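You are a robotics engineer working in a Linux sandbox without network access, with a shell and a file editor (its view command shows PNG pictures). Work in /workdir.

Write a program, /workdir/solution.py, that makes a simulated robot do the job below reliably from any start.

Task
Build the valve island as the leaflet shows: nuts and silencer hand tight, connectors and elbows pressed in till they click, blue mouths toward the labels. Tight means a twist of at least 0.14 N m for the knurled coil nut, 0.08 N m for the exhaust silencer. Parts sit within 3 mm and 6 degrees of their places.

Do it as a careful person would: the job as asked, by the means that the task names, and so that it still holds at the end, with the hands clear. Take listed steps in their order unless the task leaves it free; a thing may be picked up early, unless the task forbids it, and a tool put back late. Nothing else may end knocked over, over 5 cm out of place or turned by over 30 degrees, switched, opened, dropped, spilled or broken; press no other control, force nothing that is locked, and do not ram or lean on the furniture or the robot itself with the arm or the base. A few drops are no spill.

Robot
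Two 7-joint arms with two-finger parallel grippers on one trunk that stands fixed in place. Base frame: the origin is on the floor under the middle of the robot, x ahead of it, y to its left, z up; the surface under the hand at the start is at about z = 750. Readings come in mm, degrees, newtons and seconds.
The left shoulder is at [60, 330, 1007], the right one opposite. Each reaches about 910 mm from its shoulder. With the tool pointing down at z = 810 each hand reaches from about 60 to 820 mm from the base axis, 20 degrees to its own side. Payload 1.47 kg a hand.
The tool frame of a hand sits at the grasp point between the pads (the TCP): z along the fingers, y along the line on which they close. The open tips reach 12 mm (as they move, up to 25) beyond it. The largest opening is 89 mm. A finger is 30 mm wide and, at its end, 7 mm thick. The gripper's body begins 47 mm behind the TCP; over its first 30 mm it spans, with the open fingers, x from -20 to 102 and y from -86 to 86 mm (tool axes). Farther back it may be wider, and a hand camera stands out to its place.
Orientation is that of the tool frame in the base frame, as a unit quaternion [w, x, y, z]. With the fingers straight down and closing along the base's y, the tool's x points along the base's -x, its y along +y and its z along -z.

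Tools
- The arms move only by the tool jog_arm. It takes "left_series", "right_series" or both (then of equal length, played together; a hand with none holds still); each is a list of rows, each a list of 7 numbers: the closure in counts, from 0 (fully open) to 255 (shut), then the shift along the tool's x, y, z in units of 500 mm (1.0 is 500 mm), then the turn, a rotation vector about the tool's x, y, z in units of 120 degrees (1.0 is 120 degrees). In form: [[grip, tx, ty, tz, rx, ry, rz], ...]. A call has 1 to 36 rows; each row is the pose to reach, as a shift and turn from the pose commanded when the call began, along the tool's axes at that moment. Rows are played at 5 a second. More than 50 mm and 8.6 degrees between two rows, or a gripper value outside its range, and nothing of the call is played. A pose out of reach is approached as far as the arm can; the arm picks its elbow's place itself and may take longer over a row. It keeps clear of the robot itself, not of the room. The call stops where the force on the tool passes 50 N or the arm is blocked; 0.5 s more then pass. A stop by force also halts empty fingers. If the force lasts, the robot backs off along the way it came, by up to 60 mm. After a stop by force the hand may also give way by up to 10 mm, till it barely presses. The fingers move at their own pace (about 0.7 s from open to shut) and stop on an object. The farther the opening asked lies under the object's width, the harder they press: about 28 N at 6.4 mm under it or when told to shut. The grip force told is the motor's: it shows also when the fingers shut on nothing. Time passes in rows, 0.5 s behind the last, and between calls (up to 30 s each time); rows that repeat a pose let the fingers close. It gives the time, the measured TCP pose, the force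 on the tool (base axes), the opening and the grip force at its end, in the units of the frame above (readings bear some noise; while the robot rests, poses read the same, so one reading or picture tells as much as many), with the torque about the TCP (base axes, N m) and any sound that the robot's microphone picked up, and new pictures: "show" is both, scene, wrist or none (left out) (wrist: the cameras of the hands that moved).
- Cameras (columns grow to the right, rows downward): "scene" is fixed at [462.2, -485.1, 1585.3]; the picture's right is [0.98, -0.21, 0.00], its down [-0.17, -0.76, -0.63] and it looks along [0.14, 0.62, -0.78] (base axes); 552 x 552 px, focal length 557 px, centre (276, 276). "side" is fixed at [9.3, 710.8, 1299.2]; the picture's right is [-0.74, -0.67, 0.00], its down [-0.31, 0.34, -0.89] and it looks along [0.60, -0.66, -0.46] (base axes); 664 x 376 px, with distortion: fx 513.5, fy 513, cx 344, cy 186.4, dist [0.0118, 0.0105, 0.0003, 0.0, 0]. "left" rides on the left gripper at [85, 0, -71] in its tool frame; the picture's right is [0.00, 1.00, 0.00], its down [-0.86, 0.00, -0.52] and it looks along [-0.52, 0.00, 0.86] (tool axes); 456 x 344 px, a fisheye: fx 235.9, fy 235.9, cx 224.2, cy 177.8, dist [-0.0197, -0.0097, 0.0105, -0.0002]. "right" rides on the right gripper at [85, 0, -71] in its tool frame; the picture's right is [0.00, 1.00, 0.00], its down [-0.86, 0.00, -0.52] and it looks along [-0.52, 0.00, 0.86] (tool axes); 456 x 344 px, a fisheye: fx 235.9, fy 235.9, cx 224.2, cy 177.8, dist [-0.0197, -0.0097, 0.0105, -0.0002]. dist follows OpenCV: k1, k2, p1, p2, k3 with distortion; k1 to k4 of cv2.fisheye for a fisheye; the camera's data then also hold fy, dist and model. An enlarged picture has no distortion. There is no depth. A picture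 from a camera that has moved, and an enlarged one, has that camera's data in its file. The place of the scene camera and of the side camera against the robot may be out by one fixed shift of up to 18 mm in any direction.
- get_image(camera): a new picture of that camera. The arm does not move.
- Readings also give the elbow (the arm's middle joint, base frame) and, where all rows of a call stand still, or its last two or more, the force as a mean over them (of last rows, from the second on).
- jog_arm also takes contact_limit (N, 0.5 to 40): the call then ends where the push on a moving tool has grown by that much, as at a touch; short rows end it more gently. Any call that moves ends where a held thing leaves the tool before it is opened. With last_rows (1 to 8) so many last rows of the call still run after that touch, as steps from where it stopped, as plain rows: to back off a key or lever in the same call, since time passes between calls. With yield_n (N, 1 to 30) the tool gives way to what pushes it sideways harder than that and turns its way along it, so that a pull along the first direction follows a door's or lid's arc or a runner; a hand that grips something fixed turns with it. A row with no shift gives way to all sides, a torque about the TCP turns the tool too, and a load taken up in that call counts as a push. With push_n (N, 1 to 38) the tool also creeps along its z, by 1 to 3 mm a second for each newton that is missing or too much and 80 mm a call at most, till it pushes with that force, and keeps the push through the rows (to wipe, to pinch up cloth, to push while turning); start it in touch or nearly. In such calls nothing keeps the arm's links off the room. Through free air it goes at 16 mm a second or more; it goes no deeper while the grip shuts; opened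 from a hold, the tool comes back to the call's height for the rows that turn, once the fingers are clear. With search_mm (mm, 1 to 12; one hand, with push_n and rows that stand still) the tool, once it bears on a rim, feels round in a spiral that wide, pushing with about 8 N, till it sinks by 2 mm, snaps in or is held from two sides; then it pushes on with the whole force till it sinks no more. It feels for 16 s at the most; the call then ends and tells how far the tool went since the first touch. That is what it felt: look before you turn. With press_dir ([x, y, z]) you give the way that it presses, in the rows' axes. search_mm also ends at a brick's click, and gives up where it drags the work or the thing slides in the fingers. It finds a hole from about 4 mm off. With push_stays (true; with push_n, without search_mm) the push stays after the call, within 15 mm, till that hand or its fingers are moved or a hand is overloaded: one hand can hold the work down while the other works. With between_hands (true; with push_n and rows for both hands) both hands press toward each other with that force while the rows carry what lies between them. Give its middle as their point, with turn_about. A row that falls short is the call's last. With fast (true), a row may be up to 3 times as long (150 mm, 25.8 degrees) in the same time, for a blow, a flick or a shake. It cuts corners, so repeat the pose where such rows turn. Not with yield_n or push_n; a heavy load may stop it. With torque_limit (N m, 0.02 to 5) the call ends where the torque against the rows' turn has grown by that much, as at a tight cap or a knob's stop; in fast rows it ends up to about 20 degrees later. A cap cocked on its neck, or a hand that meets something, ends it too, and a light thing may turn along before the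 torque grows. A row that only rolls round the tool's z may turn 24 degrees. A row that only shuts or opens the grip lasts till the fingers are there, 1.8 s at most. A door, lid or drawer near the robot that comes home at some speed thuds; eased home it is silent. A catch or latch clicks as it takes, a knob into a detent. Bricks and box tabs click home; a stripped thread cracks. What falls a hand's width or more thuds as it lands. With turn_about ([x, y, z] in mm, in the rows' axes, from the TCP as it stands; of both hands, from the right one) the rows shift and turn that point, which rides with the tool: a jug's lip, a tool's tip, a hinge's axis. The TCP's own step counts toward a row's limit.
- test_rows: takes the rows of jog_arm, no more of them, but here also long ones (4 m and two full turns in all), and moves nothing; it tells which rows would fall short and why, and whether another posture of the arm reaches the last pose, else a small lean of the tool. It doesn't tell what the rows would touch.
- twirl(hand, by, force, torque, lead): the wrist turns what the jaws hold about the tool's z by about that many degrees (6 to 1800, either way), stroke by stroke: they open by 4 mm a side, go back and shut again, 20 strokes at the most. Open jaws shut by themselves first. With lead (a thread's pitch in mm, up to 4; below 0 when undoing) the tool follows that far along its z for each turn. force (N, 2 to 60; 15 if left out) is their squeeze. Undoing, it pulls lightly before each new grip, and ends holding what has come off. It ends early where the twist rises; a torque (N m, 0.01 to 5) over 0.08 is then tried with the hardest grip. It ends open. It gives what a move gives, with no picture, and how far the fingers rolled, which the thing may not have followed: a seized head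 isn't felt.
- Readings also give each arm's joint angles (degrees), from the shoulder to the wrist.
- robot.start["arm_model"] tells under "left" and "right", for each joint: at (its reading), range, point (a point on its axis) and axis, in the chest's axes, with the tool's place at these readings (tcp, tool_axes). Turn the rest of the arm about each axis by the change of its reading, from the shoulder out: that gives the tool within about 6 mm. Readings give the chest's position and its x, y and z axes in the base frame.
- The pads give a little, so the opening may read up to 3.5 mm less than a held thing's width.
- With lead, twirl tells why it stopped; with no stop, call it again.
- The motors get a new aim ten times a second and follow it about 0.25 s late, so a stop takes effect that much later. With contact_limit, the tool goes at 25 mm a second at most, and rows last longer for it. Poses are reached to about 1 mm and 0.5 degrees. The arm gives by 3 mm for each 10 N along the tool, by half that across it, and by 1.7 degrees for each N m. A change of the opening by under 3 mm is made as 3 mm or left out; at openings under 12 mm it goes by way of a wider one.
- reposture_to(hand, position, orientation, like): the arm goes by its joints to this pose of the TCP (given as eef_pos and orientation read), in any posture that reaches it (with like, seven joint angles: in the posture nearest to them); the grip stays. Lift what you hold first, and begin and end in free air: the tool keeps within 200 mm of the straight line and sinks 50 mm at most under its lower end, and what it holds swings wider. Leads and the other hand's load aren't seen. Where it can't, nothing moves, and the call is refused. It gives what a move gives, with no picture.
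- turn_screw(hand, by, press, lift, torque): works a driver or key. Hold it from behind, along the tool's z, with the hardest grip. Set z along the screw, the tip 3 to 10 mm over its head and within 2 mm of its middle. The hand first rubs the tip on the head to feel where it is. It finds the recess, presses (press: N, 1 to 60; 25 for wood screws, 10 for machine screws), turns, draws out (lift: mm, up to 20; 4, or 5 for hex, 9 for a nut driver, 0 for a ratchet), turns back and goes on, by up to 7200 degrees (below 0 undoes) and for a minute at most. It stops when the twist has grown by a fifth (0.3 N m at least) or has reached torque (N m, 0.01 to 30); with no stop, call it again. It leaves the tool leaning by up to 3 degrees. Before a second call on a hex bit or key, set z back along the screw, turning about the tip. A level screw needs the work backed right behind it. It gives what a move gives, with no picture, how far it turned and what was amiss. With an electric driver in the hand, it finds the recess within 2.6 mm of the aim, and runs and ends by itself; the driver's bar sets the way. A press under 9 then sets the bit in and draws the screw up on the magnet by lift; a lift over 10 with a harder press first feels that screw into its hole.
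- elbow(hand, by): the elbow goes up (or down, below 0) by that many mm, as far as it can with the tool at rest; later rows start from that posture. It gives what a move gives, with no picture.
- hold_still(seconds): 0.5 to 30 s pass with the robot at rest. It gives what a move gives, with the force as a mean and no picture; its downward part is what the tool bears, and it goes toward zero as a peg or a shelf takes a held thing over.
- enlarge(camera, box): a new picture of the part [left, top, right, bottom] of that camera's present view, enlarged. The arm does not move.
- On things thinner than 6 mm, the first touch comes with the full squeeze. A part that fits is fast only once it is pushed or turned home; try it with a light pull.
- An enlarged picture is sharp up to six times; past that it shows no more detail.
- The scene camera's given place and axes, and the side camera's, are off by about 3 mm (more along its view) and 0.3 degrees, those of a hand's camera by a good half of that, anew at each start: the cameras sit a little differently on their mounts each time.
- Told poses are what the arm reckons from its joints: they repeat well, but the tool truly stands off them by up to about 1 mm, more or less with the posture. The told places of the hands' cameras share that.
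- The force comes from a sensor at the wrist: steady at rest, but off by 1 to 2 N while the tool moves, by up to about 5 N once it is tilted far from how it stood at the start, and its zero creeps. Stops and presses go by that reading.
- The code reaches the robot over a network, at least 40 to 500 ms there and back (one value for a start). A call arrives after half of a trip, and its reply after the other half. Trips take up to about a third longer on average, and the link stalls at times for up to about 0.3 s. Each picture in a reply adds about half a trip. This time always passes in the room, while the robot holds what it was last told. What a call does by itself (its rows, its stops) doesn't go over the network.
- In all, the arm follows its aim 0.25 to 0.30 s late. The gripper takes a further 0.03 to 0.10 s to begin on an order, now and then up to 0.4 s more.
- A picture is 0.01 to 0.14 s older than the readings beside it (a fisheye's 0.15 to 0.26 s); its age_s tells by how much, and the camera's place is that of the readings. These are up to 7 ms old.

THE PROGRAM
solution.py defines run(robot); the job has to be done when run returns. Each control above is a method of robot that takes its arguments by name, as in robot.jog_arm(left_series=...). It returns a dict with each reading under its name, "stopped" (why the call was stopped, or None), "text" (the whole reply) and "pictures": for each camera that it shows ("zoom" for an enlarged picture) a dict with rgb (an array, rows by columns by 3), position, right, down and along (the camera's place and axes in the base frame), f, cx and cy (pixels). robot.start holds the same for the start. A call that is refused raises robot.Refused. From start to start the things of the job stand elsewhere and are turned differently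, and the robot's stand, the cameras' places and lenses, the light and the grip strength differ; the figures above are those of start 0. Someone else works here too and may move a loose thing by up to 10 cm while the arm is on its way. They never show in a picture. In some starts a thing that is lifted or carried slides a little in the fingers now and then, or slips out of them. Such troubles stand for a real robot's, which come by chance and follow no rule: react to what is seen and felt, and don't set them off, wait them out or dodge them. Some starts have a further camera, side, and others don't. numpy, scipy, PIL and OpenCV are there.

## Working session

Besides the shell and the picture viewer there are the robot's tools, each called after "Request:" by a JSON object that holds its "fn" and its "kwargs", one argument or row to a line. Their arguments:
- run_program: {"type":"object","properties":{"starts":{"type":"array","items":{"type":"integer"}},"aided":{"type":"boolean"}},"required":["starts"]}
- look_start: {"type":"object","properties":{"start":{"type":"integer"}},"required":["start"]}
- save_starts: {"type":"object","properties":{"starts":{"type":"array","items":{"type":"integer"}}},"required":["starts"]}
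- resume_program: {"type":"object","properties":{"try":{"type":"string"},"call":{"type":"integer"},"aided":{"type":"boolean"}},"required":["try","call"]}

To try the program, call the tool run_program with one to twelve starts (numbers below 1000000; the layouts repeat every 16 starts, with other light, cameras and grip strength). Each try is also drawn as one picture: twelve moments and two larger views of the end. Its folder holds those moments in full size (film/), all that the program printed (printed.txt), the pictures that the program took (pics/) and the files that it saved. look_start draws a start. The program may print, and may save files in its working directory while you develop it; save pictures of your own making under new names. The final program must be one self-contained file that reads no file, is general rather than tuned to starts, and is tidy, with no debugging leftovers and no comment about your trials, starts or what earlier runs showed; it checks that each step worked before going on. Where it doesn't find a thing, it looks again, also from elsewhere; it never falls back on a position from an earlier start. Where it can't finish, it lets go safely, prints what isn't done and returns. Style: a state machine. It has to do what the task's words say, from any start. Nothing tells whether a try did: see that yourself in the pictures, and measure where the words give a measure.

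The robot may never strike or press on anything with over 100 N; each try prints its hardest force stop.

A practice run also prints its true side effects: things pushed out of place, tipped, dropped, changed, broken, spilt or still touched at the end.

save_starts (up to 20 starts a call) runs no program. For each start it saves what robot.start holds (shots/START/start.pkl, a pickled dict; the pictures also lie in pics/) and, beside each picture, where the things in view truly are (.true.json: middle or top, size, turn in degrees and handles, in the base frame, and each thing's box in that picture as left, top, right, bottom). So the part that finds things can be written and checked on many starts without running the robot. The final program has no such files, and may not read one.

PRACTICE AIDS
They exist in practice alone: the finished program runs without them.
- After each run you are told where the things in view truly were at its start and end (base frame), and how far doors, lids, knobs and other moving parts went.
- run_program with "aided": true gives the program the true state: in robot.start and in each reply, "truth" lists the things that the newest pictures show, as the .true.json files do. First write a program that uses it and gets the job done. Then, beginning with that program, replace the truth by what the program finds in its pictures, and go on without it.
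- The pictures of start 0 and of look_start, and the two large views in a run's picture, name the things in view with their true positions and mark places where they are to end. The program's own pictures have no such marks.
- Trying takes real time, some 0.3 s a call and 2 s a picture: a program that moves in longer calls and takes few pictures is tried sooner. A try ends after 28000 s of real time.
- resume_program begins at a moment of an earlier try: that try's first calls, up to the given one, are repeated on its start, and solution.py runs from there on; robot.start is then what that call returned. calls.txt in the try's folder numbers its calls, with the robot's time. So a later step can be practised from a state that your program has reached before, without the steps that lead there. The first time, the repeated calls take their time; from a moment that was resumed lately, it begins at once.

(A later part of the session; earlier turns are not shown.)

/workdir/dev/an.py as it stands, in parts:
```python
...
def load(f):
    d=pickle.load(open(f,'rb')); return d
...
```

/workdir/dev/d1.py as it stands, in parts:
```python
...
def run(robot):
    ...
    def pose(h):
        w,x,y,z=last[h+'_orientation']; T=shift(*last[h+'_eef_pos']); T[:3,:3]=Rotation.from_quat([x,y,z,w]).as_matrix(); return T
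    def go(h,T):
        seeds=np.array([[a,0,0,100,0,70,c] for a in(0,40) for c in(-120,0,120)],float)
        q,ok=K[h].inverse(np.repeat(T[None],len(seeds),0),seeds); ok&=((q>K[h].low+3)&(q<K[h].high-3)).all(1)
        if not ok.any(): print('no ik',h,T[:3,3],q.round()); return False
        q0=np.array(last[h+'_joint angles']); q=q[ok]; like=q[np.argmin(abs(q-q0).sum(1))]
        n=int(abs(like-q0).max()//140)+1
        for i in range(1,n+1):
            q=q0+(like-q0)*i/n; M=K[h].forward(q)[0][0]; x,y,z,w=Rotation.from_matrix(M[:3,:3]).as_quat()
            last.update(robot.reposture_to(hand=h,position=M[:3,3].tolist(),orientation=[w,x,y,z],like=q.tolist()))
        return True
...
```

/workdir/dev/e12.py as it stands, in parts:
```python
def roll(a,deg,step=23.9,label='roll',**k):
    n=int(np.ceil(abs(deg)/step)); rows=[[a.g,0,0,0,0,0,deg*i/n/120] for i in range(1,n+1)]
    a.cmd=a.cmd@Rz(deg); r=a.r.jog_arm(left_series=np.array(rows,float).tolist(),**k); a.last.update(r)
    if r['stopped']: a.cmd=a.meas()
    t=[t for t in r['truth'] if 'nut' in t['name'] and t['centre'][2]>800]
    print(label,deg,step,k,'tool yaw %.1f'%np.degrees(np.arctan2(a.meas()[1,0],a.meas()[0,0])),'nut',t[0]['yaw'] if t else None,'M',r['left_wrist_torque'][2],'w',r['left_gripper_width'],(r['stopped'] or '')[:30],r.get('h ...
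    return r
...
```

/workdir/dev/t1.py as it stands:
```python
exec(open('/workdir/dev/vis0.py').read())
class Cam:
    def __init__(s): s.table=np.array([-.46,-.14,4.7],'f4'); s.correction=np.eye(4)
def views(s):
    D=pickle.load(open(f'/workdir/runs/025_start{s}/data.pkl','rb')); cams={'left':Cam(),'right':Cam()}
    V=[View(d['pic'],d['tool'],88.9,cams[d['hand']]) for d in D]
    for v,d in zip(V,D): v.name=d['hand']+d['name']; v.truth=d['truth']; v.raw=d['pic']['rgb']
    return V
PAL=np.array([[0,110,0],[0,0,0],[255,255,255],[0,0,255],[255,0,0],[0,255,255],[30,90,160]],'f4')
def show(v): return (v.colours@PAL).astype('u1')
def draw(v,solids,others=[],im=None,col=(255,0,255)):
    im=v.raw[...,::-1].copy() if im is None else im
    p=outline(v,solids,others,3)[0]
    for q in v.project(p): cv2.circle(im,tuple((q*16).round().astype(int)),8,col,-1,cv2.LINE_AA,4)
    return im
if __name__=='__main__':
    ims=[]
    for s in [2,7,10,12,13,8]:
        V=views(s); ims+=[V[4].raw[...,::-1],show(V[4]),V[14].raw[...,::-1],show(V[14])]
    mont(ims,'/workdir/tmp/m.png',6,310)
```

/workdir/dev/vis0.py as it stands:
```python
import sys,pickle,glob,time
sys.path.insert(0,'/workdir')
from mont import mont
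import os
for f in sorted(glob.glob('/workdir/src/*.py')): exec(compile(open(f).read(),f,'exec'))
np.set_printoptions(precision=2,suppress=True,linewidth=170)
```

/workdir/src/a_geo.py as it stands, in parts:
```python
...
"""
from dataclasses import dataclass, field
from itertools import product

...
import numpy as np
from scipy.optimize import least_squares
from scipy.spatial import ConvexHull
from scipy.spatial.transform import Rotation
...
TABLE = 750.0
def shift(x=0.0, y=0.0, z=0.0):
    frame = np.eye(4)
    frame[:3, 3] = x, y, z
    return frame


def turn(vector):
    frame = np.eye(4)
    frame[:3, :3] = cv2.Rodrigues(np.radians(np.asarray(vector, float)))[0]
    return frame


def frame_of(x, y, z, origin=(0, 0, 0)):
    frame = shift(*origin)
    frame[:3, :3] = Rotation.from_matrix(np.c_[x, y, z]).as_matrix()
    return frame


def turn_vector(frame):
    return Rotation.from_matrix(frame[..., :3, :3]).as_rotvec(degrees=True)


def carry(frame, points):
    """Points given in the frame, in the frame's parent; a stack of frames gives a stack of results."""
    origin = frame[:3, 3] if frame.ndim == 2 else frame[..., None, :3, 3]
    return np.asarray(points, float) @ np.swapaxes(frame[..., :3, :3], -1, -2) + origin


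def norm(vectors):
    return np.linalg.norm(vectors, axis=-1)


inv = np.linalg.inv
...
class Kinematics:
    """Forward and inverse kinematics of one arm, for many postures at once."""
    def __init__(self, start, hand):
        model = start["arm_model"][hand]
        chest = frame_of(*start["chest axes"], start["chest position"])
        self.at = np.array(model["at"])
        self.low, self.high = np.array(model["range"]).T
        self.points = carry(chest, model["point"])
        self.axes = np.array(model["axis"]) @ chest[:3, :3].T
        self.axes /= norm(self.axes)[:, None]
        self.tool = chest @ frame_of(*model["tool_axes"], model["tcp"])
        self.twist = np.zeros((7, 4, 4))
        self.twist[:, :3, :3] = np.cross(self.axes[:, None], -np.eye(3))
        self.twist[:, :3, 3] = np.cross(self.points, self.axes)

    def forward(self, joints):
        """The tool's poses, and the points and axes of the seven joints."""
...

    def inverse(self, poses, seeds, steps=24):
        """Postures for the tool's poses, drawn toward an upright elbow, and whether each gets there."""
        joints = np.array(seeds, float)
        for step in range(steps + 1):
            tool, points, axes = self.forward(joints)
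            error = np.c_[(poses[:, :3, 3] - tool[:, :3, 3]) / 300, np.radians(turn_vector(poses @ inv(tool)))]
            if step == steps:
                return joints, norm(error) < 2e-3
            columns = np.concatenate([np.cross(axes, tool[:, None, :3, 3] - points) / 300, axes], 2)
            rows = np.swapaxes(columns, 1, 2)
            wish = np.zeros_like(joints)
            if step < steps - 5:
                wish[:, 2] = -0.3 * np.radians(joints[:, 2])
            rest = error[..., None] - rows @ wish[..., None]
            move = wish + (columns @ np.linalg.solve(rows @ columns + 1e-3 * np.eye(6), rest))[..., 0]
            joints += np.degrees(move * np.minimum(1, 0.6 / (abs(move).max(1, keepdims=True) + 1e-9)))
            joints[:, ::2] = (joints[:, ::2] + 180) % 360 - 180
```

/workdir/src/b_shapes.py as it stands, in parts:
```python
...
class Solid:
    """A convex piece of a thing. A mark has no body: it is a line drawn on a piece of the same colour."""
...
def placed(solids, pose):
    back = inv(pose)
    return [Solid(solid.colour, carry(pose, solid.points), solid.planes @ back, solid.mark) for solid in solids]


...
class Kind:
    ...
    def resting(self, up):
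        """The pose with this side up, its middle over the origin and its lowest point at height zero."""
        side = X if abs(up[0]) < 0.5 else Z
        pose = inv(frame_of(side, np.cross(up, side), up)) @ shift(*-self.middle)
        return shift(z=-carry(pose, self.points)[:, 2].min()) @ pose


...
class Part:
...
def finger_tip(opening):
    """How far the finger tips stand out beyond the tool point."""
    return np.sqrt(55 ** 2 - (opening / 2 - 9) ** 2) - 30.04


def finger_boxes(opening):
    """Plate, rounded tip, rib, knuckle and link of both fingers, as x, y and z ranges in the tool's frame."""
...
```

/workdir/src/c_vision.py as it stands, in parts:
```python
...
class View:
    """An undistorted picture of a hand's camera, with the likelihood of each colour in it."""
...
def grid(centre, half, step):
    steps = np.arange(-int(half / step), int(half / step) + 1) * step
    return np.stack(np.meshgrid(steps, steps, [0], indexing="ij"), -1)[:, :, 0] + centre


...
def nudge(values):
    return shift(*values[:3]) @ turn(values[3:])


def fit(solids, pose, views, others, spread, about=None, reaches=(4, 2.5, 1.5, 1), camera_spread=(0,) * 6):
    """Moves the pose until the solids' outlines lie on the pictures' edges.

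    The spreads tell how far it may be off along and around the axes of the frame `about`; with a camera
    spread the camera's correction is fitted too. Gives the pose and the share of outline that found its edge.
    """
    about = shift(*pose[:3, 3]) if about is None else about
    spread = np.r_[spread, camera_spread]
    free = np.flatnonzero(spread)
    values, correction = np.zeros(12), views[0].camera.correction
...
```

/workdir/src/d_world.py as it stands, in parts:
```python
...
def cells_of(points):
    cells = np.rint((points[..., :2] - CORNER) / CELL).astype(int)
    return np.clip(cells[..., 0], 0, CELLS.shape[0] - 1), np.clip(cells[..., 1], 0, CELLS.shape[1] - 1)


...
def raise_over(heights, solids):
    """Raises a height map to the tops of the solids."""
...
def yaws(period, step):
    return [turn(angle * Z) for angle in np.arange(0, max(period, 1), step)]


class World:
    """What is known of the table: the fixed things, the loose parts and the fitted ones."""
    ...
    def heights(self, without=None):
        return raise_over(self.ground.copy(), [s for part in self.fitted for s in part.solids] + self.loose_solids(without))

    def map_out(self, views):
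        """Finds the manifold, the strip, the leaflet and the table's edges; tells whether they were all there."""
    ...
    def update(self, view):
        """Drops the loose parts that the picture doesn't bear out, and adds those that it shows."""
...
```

```bash
cd /workdir; cat > src/e_arm.py <<'E'


# ------------------------------------------------------------------------------------------ arms

WIDEST = 88.9


class Camera:
    """A hand's camera: its lens, its told place on the tool, what that is off by, and how it sees the table."""

    def __init__(self, picture, tool):
        self.focal, self.centre = picture["f"], np.array([picture["cx"], picture["cy"]])
        self.size = np.array(picture["rgb"].shape[1::-1])
        self.mount = inv(tool) @ frame_of(picture["right"], picture["down"], picture["along"], picture["position"])
        self.correction = np.eye(4)
        self.table = np.array([-0.46, -0.14, 4.7], np.float32)

    def box(self, tool, point, half):
        """The part of the fisheye picture that shows this far round the point."""
        local = carry(inv(tool @ self.mount), point)
        aside = norm(local[:2]) + 1e-6
        pixel = self.centre + self.focal * np.arctan2(aside, local[2]) * local[:2] / aside
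        reach = np.clip(self.focal * np.arctan(half / norm(local)), 40, 130)
        pixel = np.clip(pixel, reach, self.size - reach)
        return [int(value) for value in (*(pixel - reach), *(pixel + reach))]


class Arm:
    """One arm with its gripper and its camera."""

    def __init__(self, robot, hand):
        self.robot, self.hand = robot, hand
        self.side = 1 if hand == "left" else -1
        self.kinematics = Kinematics(robot.start, hand)
        self.read(robot.start)
        self.aim, self.opening = self.pose, WIDEST
        self.camera = Camera(robot.start["pictures"][hand], self.pose)

    def read(self, reply):
        self.reply = reply
        self.pose = shift(*reply[self.hand + "_eef_pos"])
        self.pose[:3, :3] = Rotation.from_quat(np.roll(reply[self.hand + "_orientation"], -1)).as_matrix()
        self.joints = np.array(reply[self.hand + "_joint angles"])
        self.width = reply[self.hand + "_gripper_width"]

    def postures(self, poses, near=None):
        """The postures for these poses of the tool, and whether each is one that the arm can work in."""
        poses, model = np.array(poses), self.kinematics
        seeds = np.tile(np.array([0.0, 15, 0, 105, 0, 55, 0]) if near is None else near, (len(poses), 1))
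        if near is None:
            wrist = carry(poses, [-240 * Z])[:, 0] - model.points[0]
            seeds[:, 0] = np.degrees(np.arctan2(wrist[:, 1], wrist[:, 0])) * model.axes[0, 2]
            tools, _, axes = model.forward(seeds)
            seeds[:, 6] = (turn_vector(poses @ inv(tools)) * axes[:, 6]).sum(1)
        joints, reached = model.inverse(poses, seeds)
        within = ((joints > model.low + 5) & (joints < model.high - 5)).all(1)
        easy = (joints[:, 3] > 28) & (joints[:, 3] < 160) & (joints[:, 5] > 12) & (abs(joints[:, [2, 4]]) < (30, 125)).all(1)
        return joints, reached & within & easy

    def play(self, steps, **limits):
        """Plays rows of shifts and turns from the present aim; tells whether they ran to their end."""
        closure = float(np.clip(255 * (1 - self.opening / WIDEST), 0, 255))
        rows = [[closure, *map(float, np.divide(step, [500] * 3 + [120] * 3))] for step in steps]
        self.read(self.robot.jog_arm(**{self.hand + "_series": rows}, **limits))
        self.aim = self.pose if self.reply["stopped"] else self.aim @ nudge(steps[-1])
        return not self.reply["stopped"]

    def move(self, pose, stride=40, **limits):
        """Goes straight to the pose; tells whether nothing stopped it."""
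        way = inv(self.aim) @ pose
        way = np.r_[way[:3, 3], turn_vector(way)]
        count = int(np.clip(np.ceil(max(norm(way[:3]) / stride, norm(way[3:]) / 7)), 1, 35))
        return self.play([way * min(row / count, 1) for row in range(1, count + 2)], **limits)

    def move_exactly(self, pose):
        """Goes to the pose and takes out what the arm lands off it; gives the aim's offset from the pose."""
        if self.move(pose) and norm((pose - self.pose)[:3, 3]) > 0.4:
            self.move(shift(*(pose - self.pose)[:3, 3]) @ self.aim)
        return shift(*(self.aim - self.pose)[:3, 3])

    def lift(self, height, stride=40, **limits):
        return self.move(shift(z=height) @ self.aim, stride, **limits)

    def roll(self, angle, lead=0.0, **limits):
        """Turns about the tool's z, and follows a thread's lead."""
        count = int(np.ceil(abs(angle) / 23.5)) or 1
        return self.play([np.array([0, 0, lead * angle / 360, 0, 0, angle]) * row / count
                          for row in range(1, count + 1)], **limits)

    def grip(self, opening):
        self.opening = opening
        self.play([np.zeros(6)] * 2)

    def swing(self, joints):
        """Goes to the posture by the joints; tells whether nothing stopped it."""
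        start = self.joints
        hops = int(abs(joints - start).max() // 130) + 1
        for hop in range(1, hops + 1):
            like = start + (joints - start) * hop / hops
            pose = self.kinematics.forward(like)[0][0]
            try:
                self.read(self.robot.reposture_to(
                    hand=self.hand, position=pose[:3, 3].tolist(), like=like.tolist(),
                    orientation=np.roll(Rotation.from_matrix(pose[:3, :3]).as_quat(), 1).tolist()))
                self.aim = self.pose if self.reply["stopped"] else pose
            except self.robot.Refused:
                self.follow(like)
            if self.reply["stopped"]:
                return False
        return True

    def follow(self, joints):
        """Leads the tool along the way that it takes when the joints go to the posture."""
        count = int(abs(joints - self.joints).max() // 30) + 1
        for pose in self.kinematics.forward(np.linspace(self.joints, joints, count + 1)[1:])[0]:
            if not self.move(pose):
                break

    def look(self, point, half):
        reply = self.robot.enlarge(camera=self.hand, box=self.camera.box(self.pose, point, half))
        if self.hand + "_eef_pos" in reply:
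            self.read(reply)
        return View(reply["pictures"]["zoom"], self.pose, self.width, self.camera)
E
cat > src/f_plan.py <<'E'


# ------------------------------------------------------------------------------------------ planning

FINGER_GAP = 4.0
APPROACH = 60.0
HOVER = 20.0


def box_points(boxes, spacing):
    """Points on the surfaces of the boxes."""
    clouds = []
    for box in boxes:
        axes = [np.linspace(low, high, int((high - low) / spacing) + 2) for low, high in box]
        points = np.array(list(product(*axes)))
        clouds.append(points[((points == points.min(0)) | (points == points.max(0))).any(1)])
    return np.concatenate(clouds)


@lru_cache
def finger_points(opening):
    boxes = finger_boxes(opening)
    return box_points(boxes[:3] + boxes[5:8], 4)


@lru_cache
def hand_points(opening):
    boxes = finger_boxes(opening)
    return box_points(boxes[3:5] + boxes[8:] + HAND_BOXES, 13)


class Room:
    """The free space over the table, from a height map."""

    def __init__(self, heights):
        self.heights, self.maps = heights, {}

    def clear(self, points, aside, above):
        """For each set of points, whether they all keep these distances from everything."""
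        if aside not in self.maps:
            self.maps[aside] = cv2.dilate(self.heights, np.ones((2 * round(aside / CELL) + 1,) * 2, np.uint8))
        return (points[..., 2] > self.maps[aside][cells_of(points)] + above).all(-1)

    def takes_hand(self, tools, width, fingers=True):
        """For each pose of the tool, whether there is room for the hand, shut on this width and opened."""
        opening = width + 2 * FINGER_GAP
        free = self.clear(carry(tools, hand_points(opening)), 6, 5)
        for gap in (width, opening) if fingers else ():
            free[free] = self.clear(carry(tools[free], finger_points(gap)), 2, 0.4)
        return free

    def takes_arm(self, arm, joints):
        tools, points, _ = arm.kinematics.forward(joints)
        wrist, elbow = points[:, [5]], points[:, [3]]
        links = np.concatenate([carry(tools, [-200 * Z, -245 * Z]), wrist + (elbow - wrist) * np.c_[0:1:5j]], 1)
        return self.clear(links, 54, 54) & (links[..., 1] * arm.side > -280).all(1)

    def route(self, arm, joints, cloud):
        """The lowest way to the posture that keeps clear: how far to rise, the posture to swing to, how far to sink."""
        ends = np.array([arm.aim, arm.kinematics.forward(joints)[0][0]])
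        lowest = carry(ends, cloud)[..., 2].min(1)
        for level in TABLE + np.array([0, 60, 95, 130, 180, 240, 300]):
            rises = np.maximum(level - lowest, 0)
            (first,), leaves = arm.postures([shift(z=rises[0]) @ ends[0]], arm.joints)
            (last,), arrives = arm.postures([shift(z=rises[1]) @ ends[1]], joints)
            way = np.linspace(first, last, int(abs(last - first).max() // 2) + 3)
            if ((leaves or not rises[0]) and arrives and self.takes_arm(arm, way).all()
                    and self.clear(carry(arm.kinematics.forward(way)[0], cloud), 12, 12).all()):
                return rises[0], last, rises[1]
        return None


@dataclass(eq=False)
class Grasp:
    tool: np.ndarray      # the tool's pose in the part's frame
    width: float
    then_up: np.ndarray   # the side of the part that is up when it is set down
    penalty: float = 0.0


@dataclass(eq=False)
class Transfer:
    arm: Arm
    part: Part
    width: float
    held: np.ndarray      # the part's pose in the tool's frame
    pick: np.ndarray      # the tool's pose
    joints: np.ndarray
    cost: float
    goal: np.ndarray = None
    place: str = None     # "seat", "hole" or "table"


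def tool_at(tips, approach, camera_side, width):
    return frame_of(camera_side, np.cross(approach, camera_side), approach, tips - approach * finger_tip(width))


def cos_sin(angle):
    return np.cos(np.radians(angle)), np.sin(np.radians(angle))


def fitting_grasps(kind):
    y, z, side = kind.hold
    width = kind.pinches[0][1]
    return [Grasp(tool_at(np.array([0, y, z]), -Z, side * Y, width), width, Z)]


def tipping_grasps(kind, up):
    """Slanted grasps whose finger tips just clear the table both before and after a quarter turn of the part."""
    grasps = []
    sides = [Z] if not up[2] else [side for side in kind.rests if not side[2]]
    for then_up, (lean, camera, penalty) in product(sides, ((30, 1, 0), (60, -1, 60))):
        across, (cos, sin) = np.cross(up, then_up), cos_sin(lean)
        middle, width = kind.pinches[abs(across).argmax()]
        tips = (up * ((kind.points @ up).min() + 16 * sin) + across * (across @ middle)
                + then_up * ((kind.points @ then_up).min() + kind.sink * then_up[2] + 16 * cos))
        grasps.append(Grasp(tool_at(tips, -cos * up - sin * then_up, camera * (cos * then_up - sin * up), width),
                            width, then_up, penalty))
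    return grasps


def shifting_grasps(kind, up):
    """Grasps from above, across either level axis, that leave the part as it lies."""
    grasps = []
    floor, top = (kind.points @ up).min(), (kind.points @ up).max()
    for across, (middle, width) in zip((X, Y, Z), kind.pinches):
        along = np.cross(up, across)
        for lean, aside, higher, camera in product((0, -14, 14, -26, 26), (0, -5, 5, -10, 10), (0, 3, 6), (1, -1)):
            cos, sin = cos_sin(lean)
            approach = -cos * up - sin * along
            depth = up @ middle - max(floor + 1.8 + 13 * abs(sin), top - 22) - higher
            if along.any() and depth > 2 - 8 * abs(sin):
                tips = middle + approach * depth / cos + along * aside
                grasps.append(Grasp(tool_at(tips, approach, camera * (cos * along - sin * up), width), width, up,
                                    3 * abs(lean) + 10 * abs(aside) + 15 * higher + 2 * width))
    return grasps


def strain(joints):
    """A cost for postures near the ends of the arm's range."""
    return 4 * (np.maximum(55 - joints[:, 3], 0) + np.maximum(joints[:, 3] - 145, 0) + np.maximum(30 - joints[:, 5], 0)
                + np.maximum(abs(joints[:, 6]) - 155, 0))


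class Planner:
    """Finds the next transfer that brings a part of a kind nearer to its seat."""

    def __init__(self, world, arms, busy, seat):
        self.world, self.arms, self.busy, self.seat = world, arms, busy, seat

    def plan(self, parts):
        for way in (self.advance, self.shift_aside):
            for part in sorted(parts, key=lambda part: (-part.up[2], norm(part.middle - self.busy.pose[:3, 3]))):
                transfer = way(part, Room(self.world.heights(part)))
                if transfer:
                    return transfer
        return None

    def advance(self, part, room):
        """Fits an upright part, or turns one that isn't by a quarter."""
        if part.up[2] > 0:
            return self.to_seat(self.picks(part, fitting_grasps(part.kind), room), room)
        return self.to_rest(self.picks(part, tipping_grasps(part.kind, part.up), room), room, self.advance)

    def shift_aside(self, part, room, onward=True):
        """Lays a part where there is room to go on with it."""
        grasps = shifting_grasps(part.kind, part.up)
        return self.to_rest(self.picks(part, grasps, room), room, self.advance if onward else None)

    def workable(self, arm, tools, room):
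        joints, good = arm.postures(tools)
        return joints, good & room.takes_arm(arm, joints)

    def picks(self, part, grasps, room):
        """The best few ways to take the part with these grasps."""
        spins = [np.eye(4)]
        if part.up[2]:
            spins = [turn(angle * Z) for angle in np.arange(0, 360, part.kind.period or 20)]
        options = []
        for width in {grasp.width for grasp in grasps}:
            same = [(part.pose @ spin @ grasp.tool, grasp) for spin in spins for grasp in grasps if grasp.width == width]
            options += compress(same, room.takes_hand(np.array([tool for tool, _ in same]), width))
        options = sorted(options, key=lambda option: option[1].penalty)[:150]
        picks = []
        for arm in self.arms if options else ():
            joints, good = self.workable(arm, [tool for tool, _ in options], room)
            costs = 0.5 * abs(joints - arm.joints).max(1) + strain(joints) + 60 * (arm is not self.busy)
            picks += sorted(((Transfer(arm, part, grasp.width, inv(grasp.tool), tool, posture, cost + grasp.penalty), grasp)
                             for (tool, grasp), posture, cost in compress(zip(options, joints, costs), good)),
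                            key=lambda pick: pick[0].cost)[:3]
        return picks

    def endings(self, transfer, goals, place, room):
        """The transfer to each of the goals that its arm can reach."""
        tools = np.array(goals) @ inv(transfer.held)
        free = room.takes_hand(tools, transfer.width, fingers=place != "seat")
        if not free.any():
            return []
        joints, good = self.workable(transfer.arm, tools[free], room)
        costs = transfer.cost + 0.5 * abs(joints - transfer.joints).max(1) + strain(joints)
        if place == "seat" and transfer.part.kind.turns:
            costs += abs(joints[:, 6] * transfer.arm.screw_sense + 135) * 3
        return [replace(transfer, goal=goal, place=place, cost=cost)
                for goal, cost in compress(zip(compress(goals, free), costs), good)]

    def to_seat(self, picks, room):
        transfers = []
        for transfer, _ in picks:
            goals = [self.seat @ yaw for yaw in yaws(360 if transfer.part.kind.turns else 0, 20)]
            transfers += self.endings(transfer, goals, "seat", room)
        return min(transfers, key=lambda transfer: transfer.cost, default=None)

    def to_rest(self, picks, room, onward):
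        """The best transfer to a hole of the strip or a free spot from which the part can go on."""
        if not picks:
            return None
        part = picks[0][0].part
        kind, spots = part.kind, self.free_spots(part, room)
        for first in range(0, len(spots), 4):
            transfers = []
            for transfer, grasp in picks:
                if kind.holes and grasp.then_up[2] > 0:
                    holes = [self.world.strip @ shift(x, 0, -kind.sink) for x in kind.holes[:None if first == 0 else 0]]
                    goals = [hole @ yaw for hole in holes for yaw in yaws(360, 15)
                             if room.clear(grid(hole[:3, 3], 8, 2).reshape(-1, 3), 0, -kind.sink - 1)]
                    transfers += self.endings(transfer, goals, "hole", room) if goals else []
                else:
                    rest = shift(z=max(-kind.sink, 0) * (grasp.then_up[2] > part.up[2])) @ kind.resting(grasp.then_up)
                    goals = [shift(*spot) @ yaw @ rest for spot in spots[first:first + 4] for yaw in yaws(360, 30)]
                    transfers += self.endings(transfer, goals, "table", room)
            for transfer in sorted(transfers, key=lambda transfer: transfer.cost)[:10]:
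                if not onward or onward(Part(kind, self.settled(transfer)), room):
                    return transfer
        return None

    @staticmethod
    def settled(transfer):
        """Where the part comes to rest when it is let go at the transfer's goal."""
        kind = transfer.part.kind
        floor = {"hole": STRIP_TOP - kind.depth, "table": TABLE}[transfer.place]
        return shift(z=floor - carry(transfer.goal, kind.points)[:, 2].min()) @ transfer.goal

    def free_spots(self, part, room):
        """Bare places of the table, well apart, the handiest first."""
        bare = np.uint8((room.heights <= TABLE) & self.world.table)
        space = cv2.distanceTransform(bare, cv2.DIST_L2, 5)[::10, ::10] * CELL
        spots, space = CELLS[::10, ::10][space > part.kind.radius + 22], space[space > part.kind.radius + 22]
        costs = (0.5 * norm(spots - part.middle) + 0.5 * norm(spots - self.seat[:3, 3]) + abs(spots[:, 0] - 490)
                 + 3 * np.maximum(80 - space, 0))
        chosen = []
        for spot in spots[costs.argsort()]:
            if len(chosen) < 16 and all(norm(spot - other) > 50 for other in chosen):
                chosen.append(spot)
        return chosen
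E
python3 - <<'E'
p='/workdir/src/a_geo.py'; s=open(p).read()
s=s.replace('from dataclasses import dataclass, field\nfrom itertools import product','from dataclasses import dataclass, replace\nfrom functools import lru_cache\nfrom itertools import compress, product').replace('from scipy.optimize import least_squares\n','').replace('steps=24','steps=16')
open(p,'w').write(s)
p='/workdir/src/e_arm.py'; s=open(p).read()
s=s.replace('''        self.read(robot.start)
''','''        self.screw_sense = np.sign(self.kinematics.axes[6] @ self.kinematics.tool[:3, 2])
        self.read(robot.start)
''')
open(p,'w').write(s)
E
cat > dev/t4.py <<'E'
exec(open('/workdir/dev/t1.py').read().split("if __name__")[0])
class R:
    def __init__(s,st): s.start=st
def load_world(s):
    f=f'/workdir/tmp/W{s}.pkl'
    w=World()
    if os.path.exists(f): d=pickle.load(open(f,'rb'))
    else:
        S=[v for v in views(s) if 's' in v.name[-3:]]; w.map_out(S)
        if w.strip[1,0]>0: w.strip=w.strip@shift(168)@turn(180*Z); w.ground=raise_over(w.ground,placed(STRIP,w.strip))
        d=dict(w.__dict__,leaflet=[(x.colour,x.points,x.planes) for x in w.leaflet]); pickle.dump(d,open(f,'wb'))
    w.__dict__.update(d); w.leaflet=[Solid(*x) for x in d['leaflet']]; w.fitted=[]
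    w.loose=[Part([k for k in KINDS if k.name==n][0],T) for n,T in pickle.load(open(f'/workdir/tmp/w{s}.pkl','rb'))[2]]
    return w
def simulate(s,w,verbose=False):
    r=R(pickle.load(open(f'/workdir/shots/{s}/start.pkl','rb'))); arms=[Arm(r,h) for h in('left','right')]; busy=arms[0]; log=[]; t0=time.time()
    for kind in KINDS:
        for seat in kind.seats:
            for n in range(6):
                parts=[p for p in w.loose if p.kind is kind]
                t=Planner(w,arms,busy,w.manifold@shift(*seat)).plan(parts)
                if not t: log.append(f'FAIL({kind.name} {[(p.middle.round().tolist(),p.up.tolist()) for p in parts]})'); break
                a=busy=t.arm; room=Room(w.heights(t.part)); w.loose.remove(t.part)
                put=shift(z=HOVER+kind.entry if t.place=='seat' else 40)@t.goal@inv(t.held); a.aim=shift(z=APPROACH)@t.pick; a.joints=a.postures([a.aim],t.joints)[0][0]
                j,ok=a.postures([put]); cloud=np.r_[hand_points(t.width),finger_points(t.width),carry(t.held,kind.points)]
                rt=room.route(a,j[0],cloud) if ok[0] else None
                log.append(kind.name[:3]+a.hand[0].upper()+t.place[0]+('' if (Part(kind,t.goal).up!=t.part.up).any() or t.place=='seat' else '*')+('' if rt else '!noroute'))
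                if verbose: print(log[-1],t.part.middle.round(),t.goal[:3,3].round(),t.joints.round(),j[0].round(),round(t.cost),rt and (round(rt[0]),round(rt[2])))
                a.pose=a.aim=put; a.joints=j[0]
                if t.place=='seat': w.fitted.append(Part(kind,t.goal)); break
                w.loose.append(Part(kind,Planner.settled(t)))
    print(s,'%.0fs'%(time.time()-t0),len(log),' '.join(log))
if __name__=='__main__':
    for s in map(int,sys.argv[1:]): simulate(s,load_world(s),len(sys.argv)==2)
E
python3 dev/t4.py 0
```

```text
coiLs [429. 275. 765.] [615. 212. 782.] [   6.    3.   -0.  148.   -0.   28. -106.] [ 12.  24.  -0. 101.  -0.  55.  12.] 107 (0, 0)
coiLs [726. 270. 765.] [615. 167. 782.] [  4.  49.  -0.  75.  -0.  56. -44.] [16. 26. -0. 98. -0. 56. 16.] 58 (0, 0)
coiLs [737. 150. 765.] [615. 122. 782.] [  14.   64.    0.   48.   -0.   68. -128.] [21. 28. -0. 94. -0. 58. 21.] 175 (0, 0)
coiLt* [675. 465. 765.] [515. 520. 750.] [-12.  45.  -0.  82.  -0.  53.  -8.] [-23.  16.  -0. 123.  -0.  41. -23.] 81 (0, 0)
coiLs [500. 520. 765.] [615.  77. 782.] [-23.  21.  -0. 123.   0.  36. 157.] [24. 32. -0. 89. -0. 60. 25.] 166 (0, 0)
nutLs [509. 287. 756.] [615. 212. 812.] [  5.  16.  -0. 133.  -0.  32.  35.] [ 12.  24.  -0. 102.   0.  54. 132.] 79 (0, 0)
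nutLs [712. 365. 756.] [615. 167. 812.] [ -3.  48.  -0.  77.   0.  54. 144.] [ 16.  26.  -0.  99.   0.  55. 136.] 28 (35, 5)
nutLs [574. 404. 756.] [615. 122. 812.] [ -8.  25.  -0. 117.   0.  37. 136.] [ 21.  29.  -0.  95.   0.  56. 141.] 43 (35, 5)
nutLs [777. 359. 756.] [615.  77. 812.] [ -2.  69.  -0.  40.  -0.  71. 148.] [ 24.  32.  -0.  89.   0.  58. 145.] 141 (0, 0)
silLt* [655. -33. 758.] [ 443. -130.  758.] [ 36.  57.  -1.  64. -15.  58.  87.] [ 54.  34.  -1.  96. -17.  49.  94.] 120 (0, 0)
silLh [ 460. -120.  758.] [ 729. -111.  765.] [37. 48.  1. 79. 29. 68. 53.] [ 49.  60.  -9.  65. -71.  44. 109.] 73 (35, 40)
silRs [ 729. -111.  784.] [609.  31. 775.] [  18.   60.    0.   51.   -0.   69. -145.] [  33.   44.    0.   73.   -0.   62. -127.] 154 (0, 0)
conLt [590. -62. 761.] [500. -80. 750.] [ 58.  48.  -8.  94. -77.  53. 134.] [31. 47.  1. 74. 26. 75. 52.] 186 (70, 90)
conLs [500. -80. 764.] [646. 212. 794.] [ 43.  39.  -0.  94.  -0.  47. -17.] [11. 31. -0. 93. -0. 56. 11.] 50 (35, 22)
conLt [671. -83. 761.] [480. 200. 750.] [  43.   54.   -4.   74.  -34.   39. -101.] [ -13.   22.    3.  130.   66.   68. -149.] 107 (120, 140)
conLs [480. 200. 764.] [646. 167. 794.] [ 17.  14.  -0. 135.  -0.  32.  17.] [15. 33. -0. 90. -0. 57. 16.] 105 (35, 22)
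conLt* [462. 110. 761.] [453. 108. 761.] [ 29.  17.  -0. 131.  -0.  32. -11.] [ 28.  10.  -0. 132.  -0.  38.  -2.] 79 (0, 0)
conLt [460. 120. 761.] [460.  60. 750.] [ 13.  21.   2. 125.  38.  49.  46.] [ 61.  37.  -3. 103. -49.  82. 145.] 75 (35, 55)
conLs [460.  60. 764.] [646. 122. 794.] [ 34.  20.  -0. 125.  -0.  35.   4.] [19. 36. -0. 85. -0. 59. 20.] 90 (35, 22)
conRt* [ 815. -164.  761.] [448.  47. 761.] [  19.   63.   -3.   57.  -24.   44. -116.] [ 54.  24.  -3. 114. -37.  44. -71.] 232 (35, 55)
conRt [460.  40. 761.] [460. 100. 750.] [31. 40.  2. 94. 28. 65. 46.] [ 71.  43.  -4.  95. -61.  71. 135.] 105 (35, 55)
conLs [460. 100. 764.] [646.  77. 794.] [ 30.  17.  -0. 130.   0.  33.  90.] [23. 40. -0. 79. -0. 61. 23.] 128 (35, 22)
elbLh [799. 127. 757.] [730. -70. 765.] [  7.  65.   3.  54.  31.  51. 100.] [ 48.  62.  -6.  60. -65.  59. 111.] 90 (70, 75)
elbRs!noroute [727. -63. 776.] [583. 167. 769.] [ 22.  69.  -0.  37.  -0.  75. -96.] [  44.   72.   -0.   23.    0.   85. -136.] 352 None
elbRh [ 578. -126.  757.] [730. -70. 765.] [ 26.  58.  -0.  59.  -9.  91. -17.] [   1.   55.    5.   72.   64.   66. -119.] 112 (0, 0)
elbRs!noroute [723. -69. 776.] [583. 122. 769.] [  21.   67.    0.   40.   -0.   73. -157.] [  41.   53.    0.   57.   -0.   70. -139.] 109 None
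elbLh [ 599. -198.  757.] [730. -70. 765.] [ 63.  69.  -7.  57. -64.  61. 116.] [ 23.  60.   2.  54.  29.  51. 111.] 177 (35, 40)
elbRs!noroute [738. -68. 776.] [583.  77. 769.] [21. 72. -0. 30.  0. 78.  8.] [  38.   44.    0.   72.   -0.   64. -142.] 308 None
0 24s 29 coiLs coiLs coiLs coiLt* coiLs nutLs nutLs nutLs nutLs silLt* silLh silRs conLt conLs conLt conLs conLt* conLt conLs conRt* conRt conLs FAIL(elbow [([578.0, -126.0, 757.0], [1.0, 0.0, 0.0]), ([599.0, -198.0, 757.0], [1.0, 0.0, 0.0]), ([522.0, -215.0, 757.0], [1.0, 0.0, 0.0]), ([799.0, 127.0, 757.0], [1.0, 0.0, 0.0])]) elbLh elbRs!noroute elbRh elbRs!noroute elbLh elbRs!noroute
```

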